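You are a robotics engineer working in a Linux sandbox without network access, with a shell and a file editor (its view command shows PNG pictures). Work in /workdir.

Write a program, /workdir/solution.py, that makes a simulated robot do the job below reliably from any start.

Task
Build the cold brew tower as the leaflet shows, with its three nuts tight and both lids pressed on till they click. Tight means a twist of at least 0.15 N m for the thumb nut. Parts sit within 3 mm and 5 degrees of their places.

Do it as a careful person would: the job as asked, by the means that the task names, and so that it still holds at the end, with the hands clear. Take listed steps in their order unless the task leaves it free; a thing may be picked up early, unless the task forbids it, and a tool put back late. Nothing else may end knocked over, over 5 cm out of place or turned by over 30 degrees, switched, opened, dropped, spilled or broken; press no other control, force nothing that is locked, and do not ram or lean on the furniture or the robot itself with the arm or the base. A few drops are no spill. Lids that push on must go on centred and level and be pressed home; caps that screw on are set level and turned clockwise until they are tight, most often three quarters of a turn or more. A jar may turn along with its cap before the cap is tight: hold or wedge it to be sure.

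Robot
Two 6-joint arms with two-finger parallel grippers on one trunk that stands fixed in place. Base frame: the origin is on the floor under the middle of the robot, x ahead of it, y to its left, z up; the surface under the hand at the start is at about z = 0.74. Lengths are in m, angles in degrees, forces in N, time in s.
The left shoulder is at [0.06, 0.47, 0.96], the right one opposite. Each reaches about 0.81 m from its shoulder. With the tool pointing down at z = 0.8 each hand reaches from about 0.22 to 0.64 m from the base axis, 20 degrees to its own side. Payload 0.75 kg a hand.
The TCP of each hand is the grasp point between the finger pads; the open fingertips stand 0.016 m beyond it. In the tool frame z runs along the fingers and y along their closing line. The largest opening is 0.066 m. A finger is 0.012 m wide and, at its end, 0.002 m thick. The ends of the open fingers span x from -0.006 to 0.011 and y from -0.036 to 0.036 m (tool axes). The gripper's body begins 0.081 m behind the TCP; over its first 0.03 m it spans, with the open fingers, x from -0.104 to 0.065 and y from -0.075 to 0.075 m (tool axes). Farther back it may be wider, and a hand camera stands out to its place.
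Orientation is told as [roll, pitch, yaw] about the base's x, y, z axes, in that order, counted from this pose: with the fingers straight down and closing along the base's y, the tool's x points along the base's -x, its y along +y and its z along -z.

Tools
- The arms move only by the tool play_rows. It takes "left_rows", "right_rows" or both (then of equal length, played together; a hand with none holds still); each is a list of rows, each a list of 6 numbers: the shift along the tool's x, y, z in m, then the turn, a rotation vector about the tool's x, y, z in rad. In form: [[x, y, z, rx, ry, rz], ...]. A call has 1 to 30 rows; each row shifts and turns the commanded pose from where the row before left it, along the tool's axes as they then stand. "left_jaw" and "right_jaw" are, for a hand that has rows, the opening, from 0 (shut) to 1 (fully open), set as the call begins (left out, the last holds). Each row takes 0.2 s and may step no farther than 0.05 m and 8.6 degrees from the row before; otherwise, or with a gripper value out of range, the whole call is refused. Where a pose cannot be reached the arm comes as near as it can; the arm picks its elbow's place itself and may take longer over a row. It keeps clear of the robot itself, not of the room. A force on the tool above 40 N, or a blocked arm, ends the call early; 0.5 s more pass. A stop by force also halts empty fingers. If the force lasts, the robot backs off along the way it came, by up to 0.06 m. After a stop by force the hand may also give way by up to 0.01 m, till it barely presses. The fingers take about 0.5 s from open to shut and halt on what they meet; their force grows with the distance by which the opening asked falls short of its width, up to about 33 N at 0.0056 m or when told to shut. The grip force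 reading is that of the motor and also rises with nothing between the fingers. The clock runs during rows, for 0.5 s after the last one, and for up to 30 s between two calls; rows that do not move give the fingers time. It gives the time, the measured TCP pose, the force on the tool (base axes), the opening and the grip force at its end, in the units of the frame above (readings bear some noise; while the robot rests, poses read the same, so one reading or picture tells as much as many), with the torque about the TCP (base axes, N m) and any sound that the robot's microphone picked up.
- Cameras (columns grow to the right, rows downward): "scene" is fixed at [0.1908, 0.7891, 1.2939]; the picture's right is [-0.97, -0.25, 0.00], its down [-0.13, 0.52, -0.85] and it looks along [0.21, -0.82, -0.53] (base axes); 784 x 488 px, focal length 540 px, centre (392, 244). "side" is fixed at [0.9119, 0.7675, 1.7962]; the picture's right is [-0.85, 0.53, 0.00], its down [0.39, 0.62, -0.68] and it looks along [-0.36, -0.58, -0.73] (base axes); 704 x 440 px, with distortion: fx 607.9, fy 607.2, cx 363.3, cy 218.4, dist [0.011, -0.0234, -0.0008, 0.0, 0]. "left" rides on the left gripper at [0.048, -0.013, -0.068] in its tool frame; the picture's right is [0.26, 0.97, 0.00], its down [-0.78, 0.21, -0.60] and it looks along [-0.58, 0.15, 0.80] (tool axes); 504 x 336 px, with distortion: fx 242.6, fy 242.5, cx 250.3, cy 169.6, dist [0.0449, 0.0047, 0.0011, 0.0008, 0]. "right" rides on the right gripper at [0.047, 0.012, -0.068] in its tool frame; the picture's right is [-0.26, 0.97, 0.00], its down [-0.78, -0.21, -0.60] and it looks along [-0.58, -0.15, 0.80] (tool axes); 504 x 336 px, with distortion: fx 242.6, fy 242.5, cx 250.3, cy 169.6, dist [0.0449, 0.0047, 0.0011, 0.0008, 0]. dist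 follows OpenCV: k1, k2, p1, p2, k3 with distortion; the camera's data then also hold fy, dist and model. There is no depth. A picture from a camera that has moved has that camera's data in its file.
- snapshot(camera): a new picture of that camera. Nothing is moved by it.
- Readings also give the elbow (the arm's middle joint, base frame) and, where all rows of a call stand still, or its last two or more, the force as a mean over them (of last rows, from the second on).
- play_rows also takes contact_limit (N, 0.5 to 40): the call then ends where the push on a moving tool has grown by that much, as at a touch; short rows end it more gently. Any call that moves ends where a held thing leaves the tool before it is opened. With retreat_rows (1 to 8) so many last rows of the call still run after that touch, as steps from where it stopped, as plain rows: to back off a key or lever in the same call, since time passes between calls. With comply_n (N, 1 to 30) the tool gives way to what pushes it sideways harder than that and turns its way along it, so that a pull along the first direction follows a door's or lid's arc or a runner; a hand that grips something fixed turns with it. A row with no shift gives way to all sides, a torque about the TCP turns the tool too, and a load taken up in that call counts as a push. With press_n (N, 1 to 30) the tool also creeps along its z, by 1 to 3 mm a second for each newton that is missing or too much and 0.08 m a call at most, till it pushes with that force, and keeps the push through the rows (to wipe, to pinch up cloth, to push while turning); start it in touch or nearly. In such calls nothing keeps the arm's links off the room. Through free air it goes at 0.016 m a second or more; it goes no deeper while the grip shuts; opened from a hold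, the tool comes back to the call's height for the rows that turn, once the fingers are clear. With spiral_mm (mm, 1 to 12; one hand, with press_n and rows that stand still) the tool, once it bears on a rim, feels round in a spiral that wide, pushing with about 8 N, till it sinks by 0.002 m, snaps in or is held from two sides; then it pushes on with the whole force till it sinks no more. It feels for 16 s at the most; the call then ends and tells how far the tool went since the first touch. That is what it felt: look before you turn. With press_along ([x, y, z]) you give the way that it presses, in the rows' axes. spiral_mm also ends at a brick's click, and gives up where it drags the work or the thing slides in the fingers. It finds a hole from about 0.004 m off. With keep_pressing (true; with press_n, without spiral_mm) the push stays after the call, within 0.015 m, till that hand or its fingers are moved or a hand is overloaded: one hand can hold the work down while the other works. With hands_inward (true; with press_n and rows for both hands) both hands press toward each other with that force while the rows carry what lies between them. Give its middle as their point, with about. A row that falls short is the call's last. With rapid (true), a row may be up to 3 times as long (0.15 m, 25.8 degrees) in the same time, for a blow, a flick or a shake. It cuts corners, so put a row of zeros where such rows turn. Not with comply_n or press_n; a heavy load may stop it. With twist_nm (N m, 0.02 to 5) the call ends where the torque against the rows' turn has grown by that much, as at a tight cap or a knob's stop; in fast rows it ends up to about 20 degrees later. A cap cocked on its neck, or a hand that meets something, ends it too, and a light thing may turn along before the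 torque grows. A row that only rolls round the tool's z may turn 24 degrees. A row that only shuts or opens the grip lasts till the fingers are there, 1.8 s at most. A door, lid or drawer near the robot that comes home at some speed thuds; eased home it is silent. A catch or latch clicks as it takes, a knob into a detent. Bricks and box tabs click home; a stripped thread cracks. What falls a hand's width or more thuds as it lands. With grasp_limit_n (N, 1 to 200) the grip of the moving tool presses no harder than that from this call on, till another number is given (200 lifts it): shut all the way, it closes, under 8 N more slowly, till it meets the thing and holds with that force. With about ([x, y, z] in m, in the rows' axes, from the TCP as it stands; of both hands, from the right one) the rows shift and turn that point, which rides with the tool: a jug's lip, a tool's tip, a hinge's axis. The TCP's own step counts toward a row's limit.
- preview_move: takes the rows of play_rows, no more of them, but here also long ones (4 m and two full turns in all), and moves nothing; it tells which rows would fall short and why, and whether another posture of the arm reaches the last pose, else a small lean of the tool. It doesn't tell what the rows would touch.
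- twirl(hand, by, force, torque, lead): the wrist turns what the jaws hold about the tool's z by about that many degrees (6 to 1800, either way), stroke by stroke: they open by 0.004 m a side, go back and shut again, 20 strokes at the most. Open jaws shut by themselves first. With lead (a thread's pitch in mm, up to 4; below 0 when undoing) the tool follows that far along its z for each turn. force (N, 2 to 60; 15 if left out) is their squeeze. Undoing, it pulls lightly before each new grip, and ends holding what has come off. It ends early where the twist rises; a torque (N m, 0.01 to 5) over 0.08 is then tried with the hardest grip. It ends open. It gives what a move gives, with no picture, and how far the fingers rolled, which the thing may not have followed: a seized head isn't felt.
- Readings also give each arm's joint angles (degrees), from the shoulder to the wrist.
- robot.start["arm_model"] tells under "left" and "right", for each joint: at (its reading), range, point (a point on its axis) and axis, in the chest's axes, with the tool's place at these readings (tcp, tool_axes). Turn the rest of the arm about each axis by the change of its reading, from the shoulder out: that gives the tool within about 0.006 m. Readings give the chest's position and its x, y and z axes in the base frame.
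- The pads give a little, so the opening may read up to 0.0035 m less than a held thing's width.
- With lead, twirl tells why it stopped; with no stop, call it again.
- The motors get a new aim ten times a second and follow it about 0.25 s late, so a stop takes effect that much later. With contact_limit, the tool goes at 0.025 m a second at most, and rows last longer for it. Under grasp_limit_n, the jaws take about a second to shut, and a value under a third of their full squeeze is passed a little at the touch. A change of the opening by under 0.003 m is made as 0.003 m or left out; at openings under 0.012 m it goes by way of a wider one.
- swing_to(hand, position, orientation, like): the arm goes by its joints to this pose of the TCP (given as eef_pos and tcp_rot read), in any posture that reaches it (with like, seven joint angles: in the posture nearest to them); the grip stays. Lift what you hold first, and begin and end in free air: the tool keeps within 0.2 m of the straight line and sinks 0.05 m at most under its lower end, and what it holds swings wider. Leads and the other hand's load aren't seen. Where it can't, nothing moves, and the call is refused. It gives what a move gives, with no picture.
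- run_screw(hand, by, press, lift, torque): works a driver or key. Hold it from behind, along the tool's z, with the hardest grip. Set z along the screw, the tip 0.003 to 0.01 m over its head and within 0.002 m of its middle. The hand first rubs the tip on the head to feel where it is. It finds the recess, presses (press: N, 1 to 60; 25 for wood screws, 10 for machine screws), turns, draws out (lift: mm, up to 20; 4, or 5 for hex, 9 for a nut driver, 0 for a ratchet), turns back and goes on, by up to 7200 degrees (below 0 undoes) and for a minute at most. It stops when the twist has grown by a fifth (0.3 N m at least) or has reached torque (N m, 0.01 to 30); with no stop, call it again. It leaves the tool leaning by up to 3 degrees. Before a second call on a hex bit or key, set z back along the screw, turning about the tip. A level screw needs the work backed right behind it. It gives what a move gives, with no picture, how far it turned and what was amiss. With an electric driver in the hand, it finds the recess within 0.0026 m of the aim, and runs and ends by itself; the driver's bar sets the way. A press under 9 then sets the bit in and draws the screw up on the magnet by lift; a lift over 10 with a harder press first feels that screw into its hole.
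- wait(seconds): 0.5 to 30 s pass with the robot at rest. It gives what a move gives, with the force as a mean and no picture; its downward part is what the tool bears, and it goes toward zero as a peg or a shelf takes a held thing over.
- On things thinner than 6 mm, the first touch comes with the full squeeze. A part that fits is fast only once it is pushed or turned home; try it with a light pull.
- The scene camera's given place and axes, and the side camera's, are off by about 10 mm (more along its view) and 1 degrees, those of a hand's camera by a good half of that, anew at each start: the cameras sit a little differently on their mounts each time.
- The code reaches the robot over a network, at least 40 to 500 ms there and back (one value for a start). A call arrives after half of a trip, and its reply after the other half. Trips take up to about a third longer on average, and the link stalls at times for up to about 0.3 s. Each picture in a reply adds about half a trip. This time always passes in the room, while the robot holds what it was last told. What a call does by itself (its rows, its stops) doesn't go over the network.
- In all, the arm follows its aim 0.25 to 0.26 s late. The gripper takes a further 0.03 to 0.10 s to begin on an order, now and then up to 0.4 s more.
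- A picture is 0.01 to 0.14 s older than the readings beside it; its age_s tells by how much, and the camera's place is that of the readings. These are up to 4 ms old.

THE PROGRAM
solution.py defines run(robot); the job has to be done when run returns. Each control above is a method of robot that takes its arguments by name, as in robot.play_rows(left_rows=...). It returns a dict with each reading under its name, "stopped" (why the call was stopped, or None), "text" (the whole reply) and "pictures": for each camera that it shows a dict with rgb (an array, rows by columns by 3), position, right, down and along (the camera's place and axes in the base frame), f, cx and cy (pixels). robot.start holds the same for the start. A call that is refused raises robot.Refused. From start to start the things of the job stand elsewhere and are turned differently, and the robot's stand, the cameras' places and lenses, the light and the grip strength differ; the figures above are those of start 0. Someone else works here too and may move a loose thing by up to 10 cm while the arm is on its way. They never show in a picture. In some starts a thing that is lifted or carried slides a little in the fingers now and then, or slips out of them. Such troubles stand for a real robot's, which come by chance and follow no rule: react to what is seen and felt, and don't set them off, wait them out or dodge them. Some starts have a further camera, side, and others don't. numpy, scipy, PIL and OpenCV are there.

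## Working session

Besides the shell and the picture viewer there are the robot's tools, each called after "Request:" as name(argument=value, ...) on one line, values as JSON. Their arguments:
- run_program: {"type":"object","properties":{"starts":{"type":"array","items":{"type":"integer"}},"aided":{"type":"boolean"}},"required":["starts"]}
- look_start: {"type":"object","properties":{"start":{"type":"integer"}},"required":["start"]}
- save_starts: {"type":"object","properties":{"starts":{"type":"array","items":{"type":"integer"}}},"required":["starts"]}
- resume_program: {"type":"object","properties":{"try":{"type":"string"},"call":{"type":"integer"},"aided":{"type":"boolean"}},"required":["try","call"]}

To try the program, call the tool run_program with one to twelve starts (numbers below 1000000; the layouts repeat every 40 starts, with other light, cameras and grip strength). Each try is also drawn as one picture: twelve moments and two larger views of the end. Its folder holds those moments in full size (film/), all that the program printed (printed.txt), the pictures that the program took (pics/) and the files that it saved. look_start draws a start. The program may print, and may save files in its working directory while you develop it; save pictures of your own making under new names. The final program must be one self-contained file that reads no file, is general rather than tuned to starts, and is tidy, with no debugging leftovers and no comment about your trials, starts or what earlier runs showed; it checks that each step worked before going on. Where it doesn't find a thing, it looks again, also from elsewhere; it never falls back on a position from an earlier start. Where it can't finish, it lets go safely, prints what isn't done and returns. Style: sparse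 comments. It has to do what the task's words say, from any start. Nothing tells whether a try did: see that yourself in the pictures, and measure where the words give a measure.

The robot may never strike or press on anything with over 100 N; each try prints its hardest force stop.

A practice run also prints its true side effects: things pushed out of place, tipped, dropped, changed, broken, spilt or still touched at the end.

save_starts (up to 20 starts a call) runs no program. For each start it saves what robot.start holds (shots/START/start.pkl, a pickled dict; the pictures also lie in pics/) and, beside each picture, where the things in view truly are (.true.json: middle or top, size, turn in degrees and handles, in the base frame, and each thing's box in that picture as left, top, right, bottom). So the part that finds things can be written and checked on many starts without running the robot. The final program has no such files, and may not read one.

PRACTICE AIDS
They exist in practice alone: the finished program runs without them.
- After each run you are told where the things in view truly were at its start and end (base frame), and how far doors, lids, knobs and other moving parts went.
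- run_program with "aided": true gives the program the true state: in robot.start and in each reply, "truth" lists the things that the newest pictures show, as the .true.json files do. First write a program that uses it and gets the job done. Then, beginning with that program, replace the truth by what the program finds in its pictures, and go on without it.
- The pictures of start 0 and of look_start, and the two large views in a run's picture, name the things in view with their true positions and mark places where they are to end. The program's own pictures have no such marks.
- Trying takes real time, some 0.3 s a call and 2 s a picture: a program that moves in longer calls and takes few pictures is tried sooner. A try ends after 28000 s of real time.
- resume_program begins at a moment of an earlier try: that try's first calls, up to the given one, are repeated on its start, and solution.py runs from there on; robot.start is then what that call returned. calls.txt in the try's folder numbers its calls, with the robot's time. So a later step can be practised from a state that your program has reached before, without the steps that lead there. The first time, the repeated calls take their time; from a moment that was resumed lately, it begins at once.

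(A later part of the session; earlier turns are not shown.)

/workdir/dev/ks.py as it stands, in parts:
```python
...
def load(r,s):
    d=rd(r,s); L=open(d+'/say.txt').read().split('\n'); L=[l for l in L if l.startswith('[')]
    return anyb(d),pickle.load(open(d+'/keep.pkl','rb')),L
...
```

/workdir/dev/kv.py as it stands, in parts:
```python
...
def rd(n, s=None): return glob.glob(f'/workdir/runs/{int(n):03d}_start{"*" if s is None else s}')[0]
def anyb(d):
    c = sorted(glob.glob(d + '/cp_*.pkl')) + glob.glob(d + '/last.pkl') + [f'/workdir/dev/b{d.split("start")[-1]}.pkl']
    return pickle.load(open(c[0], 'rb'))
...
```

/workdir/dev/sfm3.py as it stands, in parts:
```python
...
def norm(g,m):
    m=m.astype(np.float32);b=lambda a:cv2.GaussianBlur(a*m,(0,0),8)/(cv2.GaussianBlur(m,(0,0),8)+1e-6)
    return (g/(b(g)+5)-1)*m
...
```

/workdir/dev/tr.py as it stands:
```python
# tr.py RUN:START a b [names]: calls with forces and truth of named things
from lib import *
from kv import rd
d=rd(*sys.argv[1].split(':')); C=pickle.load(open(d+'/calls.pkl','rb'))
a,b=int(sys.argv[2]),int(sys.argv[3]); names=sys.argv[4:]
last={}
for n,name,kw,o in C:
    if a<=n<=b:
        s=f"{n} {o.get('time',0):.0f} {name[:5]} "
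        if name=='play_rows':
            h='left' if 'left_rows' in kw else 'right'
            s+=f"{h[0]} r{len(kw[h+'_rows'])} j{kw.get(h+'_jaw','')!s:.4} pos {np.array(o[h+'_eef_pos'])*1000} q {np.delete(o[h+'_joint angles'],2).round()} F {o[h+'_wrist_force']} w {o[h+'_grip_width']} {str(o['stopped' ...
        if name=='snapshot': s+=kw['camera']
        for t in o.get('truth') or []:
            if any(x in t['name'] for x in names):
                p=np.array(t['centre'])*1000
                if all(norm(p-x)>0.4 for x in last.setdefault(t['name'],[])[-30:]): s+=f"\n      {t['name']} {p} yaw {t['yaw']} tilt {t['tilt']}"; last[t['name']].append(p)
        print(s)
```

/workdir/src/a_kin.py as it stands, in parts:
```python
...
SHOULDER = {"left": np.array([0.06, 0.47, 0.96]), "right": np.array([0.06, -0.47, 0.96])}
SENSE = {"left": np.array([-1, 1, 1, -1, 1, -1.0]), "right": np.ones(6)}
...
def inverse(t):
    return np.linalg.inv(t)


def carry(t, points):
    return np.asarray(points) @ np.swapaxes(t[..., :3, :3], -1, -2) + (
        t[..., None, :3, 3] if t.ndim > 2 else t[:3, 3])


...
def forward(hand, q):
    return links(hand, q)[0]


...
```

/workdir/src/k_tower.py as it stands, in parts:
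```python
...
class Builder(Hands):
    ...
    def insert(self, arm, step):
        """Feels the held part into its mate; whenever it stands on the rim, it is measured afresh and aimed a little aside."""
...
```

View /workdir/pics/m.png

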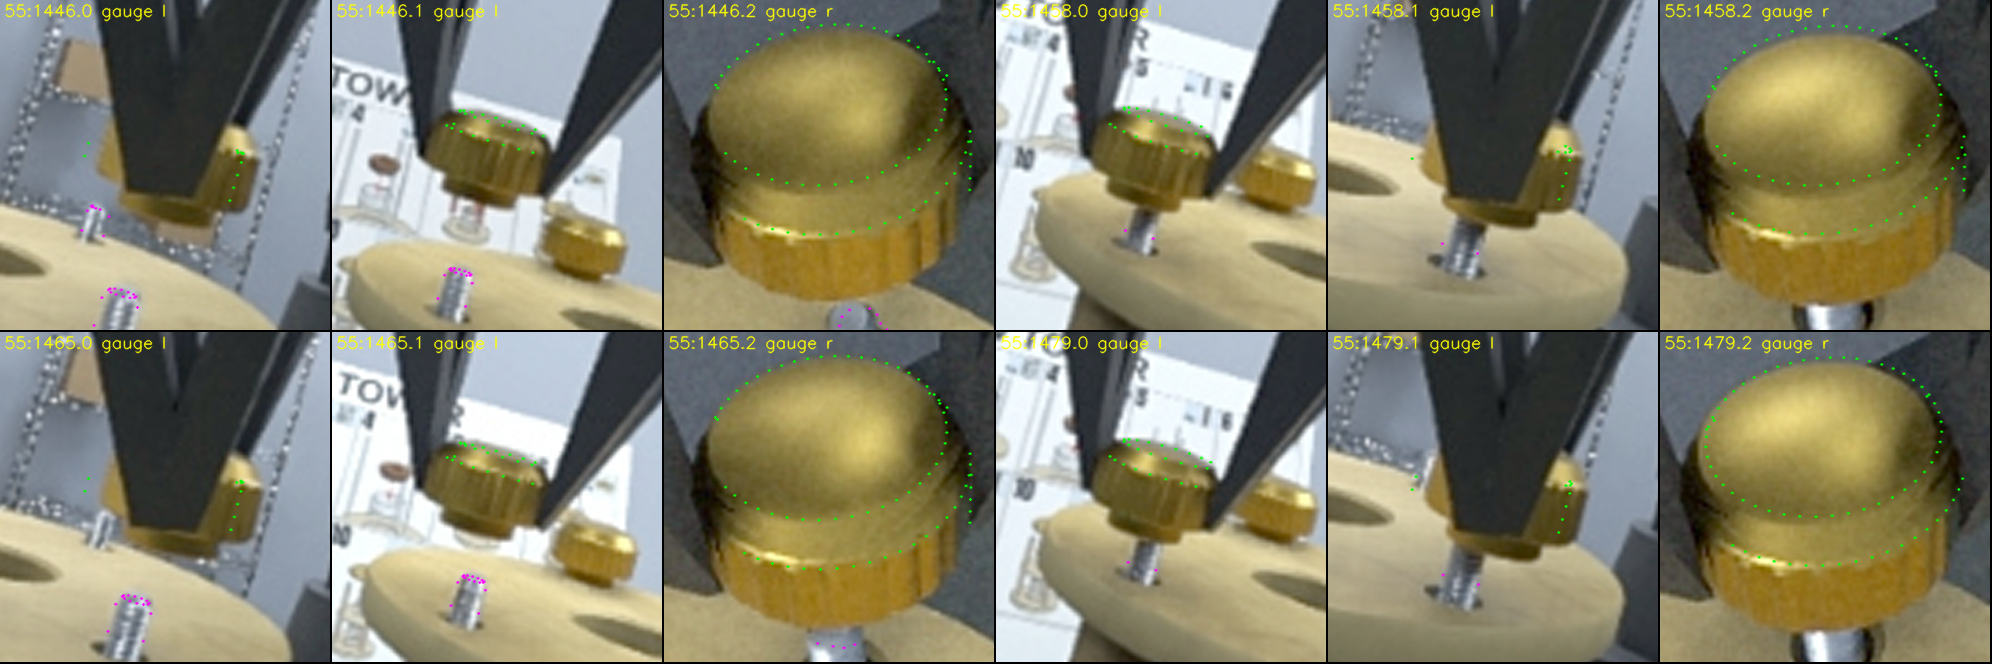

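```bash
cd /workdir/dev; cat > sl.py <<'E'
# sl.py RUN starts: how held things move in the fingers (truth)
from kv import *
for s in sys.argv[2:]:
    d=rd(sys.argv[1],s); b=anyb(d); C=pickle.load(open(d+'/calls.pkl','rb')); off={a.hand:a.offset for a in b.arms}
    prev={}; out=[]
    for n,name,kw,o in C:
        if name!='play_rows' or not o.get('truth'): continue
        for h in SHOULDER:
            if h+'_rows' not in kw: continue
            if h+'_jaw' in kw: prev.pop(h,None); continue
            if o[h+'_grip_force']<5: prev.pop(h,None); continue
            q=np.radians(np.delete(o[h+'_joint angles'],2))*SENSE[h]+off[h]; T=forward(h,q)
            t=min(o['truth'],key=lambda t:norm(np.array(t['centre'])-T[:3,3]))
            p=carry(inverse(T),np.array(t['centre']))*1000
            if norm(p)>70 or 'base' in t['name']: continue
            if h in prev and prev[h][0]==t['name']:
                dp=p-prev[h][1]
                if norm(dp)>5: out.append(f"{prev[h][2]}-{n} {h[0]} {t['name'].split()[-1]} {dp.round()} t{t['tilt']} z{T[2,3]:.2f}")
            prev[h]=(t['name'],p,n)
    print(s,' | '.join(out))
E
python3 sl.py 24 53 54 55 56 57 58 59 60 61 62; cd ..; python3 dev/tr.py 24:58 540 562 sleeve | grep -v "tilt 0" | cut -c1-150;  python3 dev/tr.py 24:62 420 450 sleeve | grep -v "tilt 0" | cut -c1-150
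```

```text
53 149-151 r coaster [-7. -2.  1.] t42 z0.91 | 151-152 r coaster [ 4. -6.  2.] t0 z1.02 | 215-217 r beaker [ 1. -6.  0.] t1 z1.15 | 385-387 l sleeve [ 4. -6. -6.] t1 z1.13 | 438-440 l sleeve [ 4. -4. -3.] t1 z1.13 | 551-552 l shelf [-3.  5.  5.] t1 z1.28 | 739-741 r cup [ 1. -8. -1.] t1 z1.09 | 812-814 r disc [-8. -2.  5.] t0 z1.10 | 970-972 l sleeve [ 5. -2. -6.] t2 z1.18 | 1042-1044 l shelf [ 1.  7. -1.] t2 z1.19
54 194-196 r coaster [ 4. -4. -5.] t1 z1.02 | 269-271 r beaker [-1. -5. -0.] t1 z1.09
55 150-151 r coaster [-3. -8. -3.] t72 z1.09 | 151-152 r coaster [ 7. -0. -3.] t1 z1.29 | 233-234 r beaker [-4.  4.  1.] t3 z1.33 | 348-350 l sleeve [ 3.  2. -6.] t2 z1.12 | 559-561 l shelf [-5. -2.  5.] t1 z1.28 | 757-759 r cup [-3. -7.  1.] t7 z1.10 | 829-831 r disc [-3. -7. -0.] t1 z1.06 | 881-883 l sleeve [ 3.  7. -2.] t1 z1.12 | 956-958 l sleeve [0. 5. 0.] t1 z1.13 | 1076-1078 l shelf [-7.  2.  3.] t1 z1.19 | 1232-1233 l shelf [-6.  1. -6.] t0 z0.99 | 1238-1239 l shelf [-28. -15.  32.] t0 z0.99 | 1541-1542 r shelf [  8. -52.  -2.] t0 z0.99
56 175-176 r coaster [3. 6. 4.] t69 z1.01 | 176-177 r coaster [-4.  3.  2.] t1 z1.19 | 322-324 r beaker [-2.  4.  2.] t3 z1.18 | 884-891 l shelf [26. -2.  9.] t17 z1.01
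57 145-146 r coaster [-1.  4.  4.] t70 z0.99 | 146-147 r coaster [-3. -2.  4.] t2 z1.12
58 573-574 l sleeve [-11.  -0.   5.] t38 z1.00
59 156-158 r coaster [ 2. -1. -6.] t1 z1.01 | 247-249 r beaker [-2. -5. -1.] t8 z1.13 | 395-397 l sleeve [ 5.  7. -3.] t1 z1.12 | 465-468 l sleeve [ 5.  5. -6.] t1 z1.17 | 496-498 l sleeve [-5. -4.  4.] t1 z1.18 | 514-517 l sleeve [ 4.  4. -5.] t0 z1.17 | 547-549 l sleeve [ 7.  1. -5.] t1 z1.19 | 650-652 l sleeve [-0.  5.  1.] t1 z1.18 | 705-707 l shelf [-4. -5.  4.] t7 z1.27
60 176-178 r coaster [-2. -9.  1.] t1 z1.01 | 370-372 l sleeve [  5. -12.  -2.] t2 z1.13 | 419-421 l sleeve [  5. -12.  -4.] t1 z1.12 | 472-474 l sleeve [ 2. -5. -2.] t1 z1.18 | 535-537 l shelf [ 0. 13. -0.] t1 z1.28 | 792-794 r cup [ 4. -6. -2.] t1 z1.09 | 847-849 r disc [-4. 13.  3.] t0 z1.05 | 891-893 l sleeve [ 6. -5. -5.] t2 z1.12 | 943-945 l sleeve [10. -8. -5.] t0 z1.12 | 995-997 l sleeve [ 7. -8. -7.] t1 z1.18 | 1052-1053 r sleeve [ 7.  6. -5.] t1 z1.08 | 1100-1102 l shelf [ 5. 15. -3.] t1 z1.11 | 1196-1197 l shelf [-5. -0. -8.] t0 z0.99 | 1204-1205 l shelf [-42. -17.  14.] t0 z0.99 | 1411-1421 l shelf [-1.  1. -8.] t0 z1.00 | 1424-1425 l shelf [-1.  1. -5.] t0 z0.99 | 1425-1431 l shelf [-0.  0. 14.] t0 z1.01 | 1431-1437 l shelf [-2. -1. -6.] t0 z1.00 | 1437-1438 l shelf [ 2. -0. -6.] t0 z1.00 | 1443-1444 l shelf [ 0.  1. -7.] t0 z0.99 | 1451-1452 l shelf [-1. 58. -1.] t0 z0.99 | 1595-1597 l nut [14. -2. -6.] t0 z1.12 | 1762-1764 r tank [ 1. -8.  2.] t1 z1.11 | 1793-1794 r tank [ 1. -9.  1.] t0 z0.87 | 1827-1828 r tank [ 4.  7. -5.] t0 z1.24 | 1901-1909 r tank [-0.  2. -6.] t0 z1.05 | 1912-1913 r tank [ -5.  -1. -10.] t0 z1.04 | 1964-1966 r needle [ 4. -8.  4.] t1 z1.24
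61 1068-1074 l shelf [-7. -1. -6.] t0 z1.00 | 1076-1077 l shelf [-5.  0. -3.] t0 z0.99 | 1082-1083 l shelf [-10. -22.  15.] t0 z0.99 | 1220-1228 l shelf [-1. -1. -9.] t0 z1.00 | 1230-1231 l shelf [-1.  0.  6.] t0 z1.00 | 1241-1248 l shelf [1. 0. 9.] t0 z1.01 | 1248-1257 l shelf [-1. -1. -7.] t0 z1.00 | 1259-1266 l shelf [ 2. -0.  9.] t0 z1.01 | 1277-1284 l shelf [ 1.  0. 11.] t0 z1.01 | 1284-1292 l shelf [-2.  4. -5.] t0 z1.00 | 1293-1294 l shelf [-1. -2. -8.] t0 z0.99 | 1301-1302 l shelf [ 63.  49. -17.] t0 z0.99
62 172-174 r coaster [0. 3. 5.] t42 z0.85 | 174-176 r coaster [ 5. -1. -9.] t1 z1.05 | 265-267 r beaker [ 1.  6. -4.] t2 z1.06 | 426-428 l sleeve [ 13.   9. -14.] t10 z1.12
540 1040 play_ l r1 j0.54 pos [578.9  86.9 880.3] q [ 43.  61.  28. -22.  77.  74.] F [-5.4, 4.7, -1.3] w 0.036 
541 1043 play_ l r10 j pos [608.8 104.  909.5] q [ 42.  46.  60. -44.  46.  65.] F [7.5, -8.4, -2.4] w 0.036 
542 1044 play_ l r6 j pos [608.7 103.6 874.5] q [ 42.  48.  62. -47.  42.  69.] F [0.0, 0.7, 2.6] w 0.036 
543 0 snaps left
544 1046 play_ l r2 j pos [609.1 103.7 866.1] q [ 42.  49.  62. -48.  42.  71.] F [-0.2, -2.2, 2.4] w 0.036 
545 1047 play_ l r2 j pos [608.4 104.2 862.7] q [ 42.  49.  63. -47.  41.  71.] F [3.6, -4.0, -3.5] w 0.036 
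546 1048 play_ l r2 j pos [608.9 104.3 865.3] q [ 42.  49.  62. -47.  41.  70.] F [0.8, -0.1, -2.7] w 0.036 
547 1049 play_ l r6 j pos [609.1 104.4 840.4] q [ 42.  51.  63. -50.  39.  74.] F [0.1, 0.3, 3.2] w 0.036 
548 1050 play_ l r1 j0.0 pos [609.5 104.8 840.5] q [ 42.  51.  63. -50.  39.  74.] F [0.0, -1.2, 3.8] w 0.017 
549 1053 play_ l r10 j pos [609.7 106.5 909.8] q [ 42.  46.  60. -43.  46.  64.] F [-0.8, -0.4, -4.0] w 0.017 
      bamboo sleeve [613. 113. 862.] yaw 90.0 tilt 1
550 0 snaps left
551 1058 play_ l r20 j pos [ 415.4  -27.8 1114.6] q [ 42.  44.  24.  43.  86. -57.] F [0.9, -2.0, -2.1] w 0.017 
      bamboo sleeve [ 415.  -30. 1076.] yaw -17.0 tilt 7
552 1060 play_ l r6 j pos [ 414.7  -27.3 1071.2] q [ 42.  38.  43.  44.  77. -67.] F [9.3, -8.6, 2.6] w 0.017 
      bamboo sleeve [ 415.  -31. 1033.] yaw -17.0 tilt 7
553 0 snaps left
554 1061 play_ l r4 j pos [ 414.6  -25.7 1075.8] q [ 42.  38.  42.  43.  78. -65.] F [-1.9, 2.7, -3.5] w 0.017 
      bamboo sleeve [ 415.  -28. 1037.] yaw -16.0 tilt 6
555 1063 play_ l r4 j pos [ 415.   -26.  1072.2] q [ 42.  39.  41.  42.  78. -66.] F [-8.6, 7.7, -3.7] w 0.017 
      bamboo sleeve [ 416.  -29. 1033.] yaw -17.0 tilt 5
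556 1068 play_ r r19 j pos [ 361.8  -34.3 1129.8] q [ 65.  10.  75. -32.  60.  46.] F [-2.5, -5.0, -1.9] w 0.066 
      bamboo sleeve [ 416.  -29. 1034.] yaw -17.0 tilt 5
557 1070 play_ r r7 j pos [ 359.5  -32.  1027.8] q [ 65.  12.  92. -39.  44.  58.] F [0.7, 0.9, 2.4] w 0.066 
558 0 snaps right
559 1076 play_ r r21 j pos [ 292.3 -168.5 1194.5] q [ 33.   7.  63.  42. 111. -81.] F [1.0, 0.5, -1.8] w 0.066 
      bamboo sleeve [ 416.  -30. 1034.] yaw -17.0 tilt 5
560 1079 play_ r r11 j pos [ 446.2  -73.2 1010.4] q [ 33.  49.  30.  40. 104. -88.] F [2.6, 2.9, 2.6] w 0.066 
561 0 snaps right
562 0 snaps left
420 945 play_ l r8 j pos [544.8  92.6 913. ] q [ 51.  47.  57. -48.  67.  87.] F [5.3, -7.0, -1.8] w 0.0358 
421 947 play_ l r6 j pos [544.6  92.9 874.9] q [ 51.  50.  59. -50.  64.  92.] F [1.6, -0.6, 2.1] w 0.0358 
422 0 snaps left
423 949 play_ l r2 j pos [543.5  93.1 865. ] q [ 51.  50.  60. -51.  62.  93.] F [2.0, -0.9, 2.1] w 0.0358 
424 951 play_ l r5 j pos [543.6  93.  841.5] q [ 51.  52.  60. -52.  61.  95.] F [0.2, -1.2, 2.6] w 0.0358 
425 952 play_ l r1 j0.0 pos [543.9  92.5 840.6] q [ 51.  52.  61. -52.  60.  95.] F [2.1, -2.8, 2.8] w 0.0166 
426 955 play_ l r10 j pos [544.8  91.9 910.8] q [ 51.  47.  57. -49.  67.  87.] F [1.2, -1.0, -2.9] w 0.0166 
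427 0 snaps left
428 961 play_ l r25 j pos [ 404.3  -19.9 1119.9] q [ 40.  41.  31.  50.  86. -69.] F [4.7, -3.8, -0.2] w 0.0166 
      bamboo sleeve [ 403.  -19. 1078.] yaw -47.0 tilt 10
429 963 play_ l r5 j pos [ 405.4  -20.1 1076.7] q [ 40.  38.  45.  51.  80. -78.] F [5.2, -4.3, 1.0] w 0.0166 
      bamboo sleeve [ 404.  -21. 1037.] yaw -47.0 tilt 11
430 0 snaps left
431 965 play_ l r5 j pos [ 405.8  -18.5 1075.5] q [ 39.  37.  48.  54.  79. -80.] F [8.4, -7.5, 2.6] w 0.0166 
      bamboo sleeve [ 404.  -21. 1036.] yaw -47.0 tilt 13
432 967 play_ l r4 j pos [ 405.   -17.9 1078.6] q [ 39.  37.  48.  54.  79. -80.] F [2.1, -1.3, -2.0] w 0.0166 
      bamboo sleeve [ 403.  -21. 1039.] yaw -47.0 tilt 13
433 973 play_ r r23 j pos [ 431.4  -70.1 1019.6] q [ 29.  43.  52.  60.  96. -93.] F [-7.0, -3.5, -0.8] w 0.0659 
      bamboo sleeve [ 404.  -21. 1042.] yaw -47.0 tilt 13
434 0 snaps right
435 976 play_ r r9 j pos [ 369.   -99.6 1207. ] q [ 29.  28.  41.  66. 107. -70.] F [2.1, 0.9, -1.8] w 0.0659 
      bamboo sleeve [ 404.  -21. 1043.] yaw -46.0 tilt 13
436 980 play_ r r16 j pos [ 385.8    9.9 1354.3] q [  54.    6.   73.  114.    6. -110.] F [3.8, 5.3, -0.9] w 0.0659 
      bamboo sleeve [ 404.  -20. 1044.] yaw -46.0 tilt 13
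437 982 swing 
      bamboo sleeve [ 404.  -20. 1045.] yaw -46.0 tilt 13
438 984 play_ r r8 j pos [ 342.9  -51.4 1207.9] q [  66.   -4.   88.  140.  -42. -131.] F [2.0, 5.2, 2.4] w 0.0659 
439 987 play_ r r10 j pos [ 342.   -49.3 1035.7] q [ 66.   2. 116.  86. -25. -69.] F [0.8, 0.1, 1.3] w 0.0659 
      bamboo sleeve [ 404.  -20. 1046.] yaw -46.0 tilt 13
440 0 snaps right
441 0 snaps left
442 989 play_ l r2 j pos [ 404.9  -17.8 1067.5] q [ 39.  37.  51.  55.  77. -82.] F [3.3, -1.6, 2.2] w 0.0166 
      bamboo sleeve [ 403.  -21. 1029.] yaw -46.0 tilt 14
443 990 play_ l r2 j pos [ 403.3  -16.7 1070.1] q [ 39.  36.  52.  55.  77. -82.] F [8.5, -6.5, 1.4] w 0.0166 
      bamboo sleeve [ 401.  -20. 1031.] yaw -46.0 tilt 14
444 991 play_ l r2 j pos [ 403.8  -16.9 1070.2] q [ 39.  36.  52.  55.  77. -83.] F [-2.7, 1.8, -0.7] w 0.0166 
      bamboo sleeve [ 402.  -21. 1031.] yaw -46.0 tilt 14
445 992 play_ l r2 j pos [ 402.9  -16.2 1070. ] q [ 39.  36.  52.  55.  77. -82.] F [-6.3, 5.1, -3.4] w 0.0166 
446 994 play_ l r2 j pos [ 404.5  -16.9 1070.9] q [ 39.  36.  52.  55.  77. -83.] F [-2.8, 2.4, 0.3] w 0.0166 
      bamboo sleeve [ 403.  -21. 1032.] yaw -46.0 tilt 14
447 995 play_ l r2 j pos [ 403.5  -16.3 1071.4] q [ 39.  36.  51.  55.  77. -82.] F [-4.2, 4.3, -1.6] w 0.0166 
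      bamboo sleeve [ 401.  -20. 1033.] yaw -46.0 tilt 14
448 996 play_ l r5 j pos [ 403.2  -16.  1061. ] q [ 39.  36.  53.  55.  76. -84.] F [6.3, -5.1, 1.5] w 0.0166 
      bamboo sleeve [ 401.  -20. 1022.] yaw -46.0 tilt 14
449 0 snaps right
      bamboo sleeve [ 401.  -20. 1023.] yaw -46.0 tilt 14
450 0 snaps left
```

```bash
cd /workdir; ls shots | tr '\n' ' '; ls shots/13/ shots/13/pics; python3 -c "
import json,glob
t=json.load(open(glob.glob('shots/13/pics/*scene.true.json')[0]))
t=t if isinstance(t,list) else t.get('things',t)
for x in t: print({k:v for k,v in x.items() if k not in ('box',)})
" | cut -c1-200; cat dev/fake0.py; cat dev/pre.py dev/prep.py; ls dev/*.pkl; python3 - <<'E'
import sys; sys.path.insert(0,'/workdir/dev')
from kv import *
C=pickle.load(open(rd(24,59)+'/calls.pkl','rb'))
for n,name,kw,o in C:
    if 374<=n<=381: print(n,name,{k:(v if k!='truth' else '') for k,v in o.items() if not k.startswith(('left','chest')) and k not in('right_joint angles','right_elbow','right_wrist_torque')})
E
```

```text
0 1 10 11 12 13 14 15 16 17 18 19 2 20 21 22 23 24 25 26 27 28 29 3 30 31 32 33 34 35 36 37 38 39 4 5 6 7 8 9 shots/13/:
pics
start.pkl

shots/13/pics:
000_left.json
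000_left.png
000_left.true.json
000_right.json
000_right.png
000_right.true.json
000_scene.json
000_scene.png
000_scene.true.json
000_side.json
000_side.png
000_side.true.json
{'name': 'tower base', 'centre': [0.481, -0.117, 0.858], 'size': [0.15, 0.15, 0.235], 'yaw': 155.0, 'tilt': 0, 'foot_top_z': [0.74, 0.975]}
{'name': 'bamboo sleeve', 'centre': [0.606, 0.31, 0.792], 'size': [0.018, 0.017, 0.095], 'yaw': 89.0, 'tilt': 0, 'foot_top_z': [0.745, 0.84]}
{'name': 'bamboo sleeve', 'centre': [0.605, 0.26, 0.792], 'size': [0.018, 0.017, 0.095], 'yaw': 89.0, 'tilt': 0, 'foot_top_z': [0.745, 0.84]}
{'name': 'bamboo sleeve', 'centre': [0.604, 0.21, 0.792], 'size': [0.018, 0.017, 0.095], 'yaw': 89.0, 'tilt': 0, 'foot_top_z': [0.745, 0.84]}
{'name': 'bamboo sleeve', 'centre': [0.603, 0.16, 0.792], 'size': [0.018, 0.017, 0.095], 'yaw': 89.0, 'tilt': 0, 'foot_top_z': [0.745, 0.84]}
{'name': 'bamboo sleeve', 'centre': [0.602, 0.11, 0.792], 'size': [0.018, 0.017, 0.095], 'yaw': 89.0, 'tilt': 0, 'foot_top_z': [0.745, 0.84]}
{'name': 'bamboo sleeve', 'centre': [0.601, 0.06, 0.792], 'size': [0.018, 0.017, 0.095], 'yaw': 89.0, 'tilt': 0, 'foot_top_z': [0.745, 0.84]}
{'name': 'round shelf', 'centre': [0.398, 0.269, 0.759], 'size': [0.136, 0.136, 0.008], 'yaw': -91.0, 'tilt': 0, 'foot_top_z': [0.755, 0.763]}
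{'name': 'round shelf', 'centre': [0.395, 0.111, 0.759], 'size': [0.136, 0.136, 0.008], 'yaw': -91.0, 'tilt': 0, 'foot_top_z': [0.755, 0.763]}
{'name': 'cork coaster', 'centre': [0.349, -0.351, 0.751], 'size': [0.058, 0.058, 0.013], 'yaw': -122.0, 'tilt': 0, 'foot_top_z': [0.745, 0.758]}
{'name': 'coffee beaker', 'centre': [0.597, -0.33, 0.775], 'size': [0.05, 0.05, 0.06], 'yaw': 90.0, 'tilt': 0, 'foot_top_z': [0.745, 0.805]}
{'name': 'narrow brew cup', 'centre': [0.722, -0.394, 0.772], 'size': [0.046, 0.046, 0.064], 'yaw': -7.0, 'tilt': 0, 'foot_top_z': [0.74, 0.804]}
{'name': 'filter disc', 'centre': [0.434, -0.404, 0.776], 'size': [0.037, 0.037, 0.062], 'yaw': 91.0, 'tilt': 0, 'foot_top_z': [0.745, 0.806]}
{'name': 'wide water tank', 'centre': [0.565, -0.611, 0.776], 'size': [0.058, 0.058, 0.072], 'yaw': 161.0, 'tilt': 0, 'foot_top_z': [0.74, 0.812]}
{'name': 'drip needle', 'centre': [0.497, -0.529, 0.789], 'size': [0.016, 0.016, 0.089], 'yaw': 90.0, 'tilt': 2, 'foot_top_z': [0.745, 0.834]}
{'name': 'thumb nut', 'centre': [0.525, 0.267, 0.754], 'size': [0.025, 0.025, 0.018], 'yaw': 89.0, 'tilt': 0, 'foot_top_z': [0.745, 0.763]}
from lib import *
import os
os.chdir('/tmp')
class Fake:
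    Refused=Exception
    def __init__(s,n):
        s.start=pickle.load(open(f'/workdir/shots/{n}/start.pkl','rb'));s.t=0
        s.q={h:np.radians(np.delete(s.start[h+'_joint angles'],2))*SENSE[h] for h in SHOULDER};s.w={h:.066 for h in SHOULDER}
    def reply(s):
        o={'stopped':None,'time':s.t}
        for h,q in s.q.items():
            q=q+lag(h,q)[0];T=forward(h,q)
            o.update({h+'_joint angles':np.insert(np.degrees(q)*SENSE[h],2,0),h+'_eef_pos':T[:3,3],h+'_tcp_rot':Rotation.from_matrix(T[:3,:3]@DOWN.T).as_euler('xyz',degrees=True),h+'_grip_width':s.w[h],h+'_wrist_force':[0,0,0]})
        return o
    def swing_to(s,hand,position,orientation,like):
        s.q[hand]=joints(hand,from_reading(position,orientation),np.radians(np.delete(like,2))*SENSE[hand]);s.t+=2;return s.reply()
    def play_rows(s,**kw):
        for h in SHOULDER:
            rows=kw.get(h+'_rows')
            if rows is None: continue
            assert 1<=len(rows)<=30
            T=forward(h,s.q[h])
            for r in np.array(rows):
                assert norm(r[:3])<=.05 and norm(r[3:])<=8.6*DEG
                T=twisted(T,r);s.q[h]=joints(h,T,s.q[h]);assert s.q[h] is not None
            s.t+=.2*len(rows)+.6
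        return s.reply()
    def snapshot(s,camera): return {'pictures':s.start['pictures']}
if __name__=='__main__':
    sol.calibrate=lambda a,v,l:l;sol.save=lambda *a:0
    exec(open('/workdir/dev/'+sys.argv[1]).read(),sol.__dict__);sol.SETTLE=False
    sol.run(Fake(int(sys.argv[2])))
PARK = {h: np.radians([s * 12, -22, 105, 0, 85, 0]) for h, s in (("left", 1), ("right", -1))}
class W: pass
def travel(arm, q, **kw):
    r = Space(arm, W.rings, W.leaflet, **kw).route(arm.q, q)
    for c in r[1:]: arm.go(c)
def begin(robot):
    arms = W.arms = [Arm(robot, h) for h in SHOULDER]
    arms[0].partner, arms[1].partner = arms[1], arms[0]
    W.leaflet = (np.array([.79, -.08, .87]), unit(np.array([.87, 0, -.5])))
    W.rings = [(0.48, -0.02, 0, 0.27, 0, 0.985), (0.7, 0, 0, 0.75, 0, 0.85)]
    for arm in arms: arm.swing(arm.q - [0, max(0.02, (1.06 - arm.pose[2, 3]) / 0.45), 0, 0, 0, 0])
    for arm in arms: travel(arm, PARK[arm.hand])
    views = []; rng = np.random.default_rng(0)
    for arm in arms:
        for q in telling_poses(arm, Space(arm, W.rings, W.leaflet), W.leaflet[0], 11, rng):
            travel(arm, q); views.append(arm.look())
        travel(arm, PARK[arm.hand])
    W.leaflet = calibrate(arms, views, W.leaflet); W.cal = views
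    say(W.leaflet, np.degrees(np.std([v.play for v in views], 0)) * 100)
    for a in arms:
        d = inverse(a.nominal_mount) @ a.mount
        say(np.degrees(a.offset), d[:3, 3] * 1000, np.degrees(to_rotvec(d[:3, :3])))
    return arms
from lib import *
for s in (1,3,5,7,11,14,17,20,26,31):
    b,cal,views,truth=ld(14,'survey',s);F=pickle.load(open(f'/tmp/found{s}.pkl','rb'))[1]
    b.__class__=Builder;b.unseen=[];b.things=F;b.built=[t for t in F if t.name=='base']
    for a in b.arms:
        own=[v for v in cal if v.arm is a];a.white,a.fingers,a.ahead=white_of(own),finger_offset(own),[]
    spots = np.array([[x, y, 0.77] for x in np.arange(0.25, 0.77, 0.04) for y in np.arange(-0.7, 0.58, 0.04)])
    b.spots = spots[((spots - b.leaflet[0]) @ b.leaflet[1] < -0.02) | (abs(spots[:, 1] - b.leaflet[0][1]) > 0.2)]
    b.map_mat(views)
    S,_=b.free_spots(.088,b.built);k=np.argmin(np.maximum(S[:,0],.33)+np.abs(S[:,1]+.02))
    print(s,b.built[0].place,S[k],S.min(0),S.max(0),open(f'/workdir/runs/014_start{s}/calls.txt').read().split('\n')[-2])
    pickle.dump(b,open(f'/workdir/dev/b{s}.pkl','wb'))
dev/b1.pkl
dev/b11.pkl
dev/b14.pkl
dev/b17.pkl
dev/b20.pkl
dev/b26.pkl
dev/b3.pkl
dev/b31.pkl
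dev/b5.pkl
dev/b7.pkl
dev/c1.pkl
dev/ga.pkl
dev/sfm2_005_start0.pkl
dev/sfm3_005_start0.pkl
dev/sfm4_005_start0.pkl
374 play_rows {'stopped': None, 'time': 808.2, 'right_eef_pos': [0.3315, -0.0157, 0.8505], 'right_tcp_rot': [1.3, -9.0, 175.8], 'right_wrist_force': [0.5, 0.8, -2.2], 'right_grip_width': 0.0219, 'right_grip_force': 0.0, "right joints allow a turn about the tool's z of": [290.0, -50.0], 'truth': ''}
375 play_rows {'stopped': None, 'time': 809.3, 'right_eef_pos': [0.3318, -0.0145, 0.851], 'right_tcp_rot': [1.0, -8.9, 175.8], 'right_wrist_force': [3.4, 4.5, -0.3], 'right_grip_width': 0.0219, 'right_grip_force': 0.0, "right joints allow a turn about the tool's z of": [290.0, -50.0], 'truth': ''}
376 play_rows {'stopped': None, 'time': 810.5, 'right_eef_pos': [0.3321, -0.015, 0.8463], 'right_tcp_rot': [0.9, -8.6, 175.7], 'right_wrist_force': [1.6, 2.5, 2.6], 'right_mean force': [1.59, 1.92, 1.61], 'right_grip_width': 0.0219, 'right_grip_force': 0.1, "right joints allow a turn about the tool's z of": [290.0, -50.0], 'truth': ''}
377 play_rows {'stopped': None, 'time': 811.8, 'right_eef_pos': [0.3319, -0.0152, 0.8461], 'right_tcp_rot': [0.9, -8.7, 175.7], 'right_wrist_force': [0.4, -0.3, 4.5], 'right_mean force': [0.32, -0.06, 4.31], 'right_grip_width': 0.0219, 'right_grip_force': 0.0, "right joints allow a turn about the tool's z of": [290.0, -50.0], 'truth': ''}
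378 play_rows {'stopped': None, 'time': 813.1, 'right_eef_pos': [0.3318, -0.0154, 0.8459], 'right_tcp_rot': [1.0, -8.7, 175.7], 'right_wrist_force': [0.4, -1.4, 9.1], 'right_mean force': [-0.26, -1.23, 8.27], 'right_grip_width': 0.0219, 'right_grip_force': 0.0, "right joints allow a turn about the tool's z of": [290.0, -50.0], 'truth': ''}
379 play_rows {'stopped': None, 'time': 814.4, 'right_eef_pos': [0.3316, -0.0154, 0.8449], 'right_tcp_rot': [1.0, -8.8, 175.7], 'right_wrist_force': [-0.1, -1.8, 6.6], 'right_mean force': [-0.38, -1.74, 7.47], 'right_grip_width': 0.0219, 'right_grip_force': 0.4, "right joints allow a turn about the tool's z of": [290.0, -50.0], 'the right wrist leant on something, up to 11 N': '', 'heard': 'snap', 'truth': ''}
380 play_rows {'stopped': None, 'time': 815.9, 'right_eef_pos': [0.3314, -0.0161, 0.8559], 'right_tcp_rot': [1.3, -8.7, 175.7], 'right_wrist_force': [0.5, 0.6, -2.5], 'right_mean force': [0.31, -0.28, -2.86], 'right_grip_width': 0.0219, 'right_grip_force': 0.1, "right joints allow a turn about the tool's z of": [290.0, -50.0], 'the right wrist leant on something, up to 7 N': '', 'truth': ''}
381 play_rows {'stopped': None, 'time': 820.2, 'right_eef_pos': [0.3304, -0.0138, 1.0015], 'right_tcp_rot': [1.3, -9.0, 173.7], 'right_wrist_force': [-5.7, -9.1, -2.6], 'right_mean force': [-5.65, -8.83, -2.98], 'right_grip_width': 0.0219, 'right_grip_force': 0.1, "right joints allow a turn about the tool's z of": [290.0, -60.0], 'truth': ''}
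```

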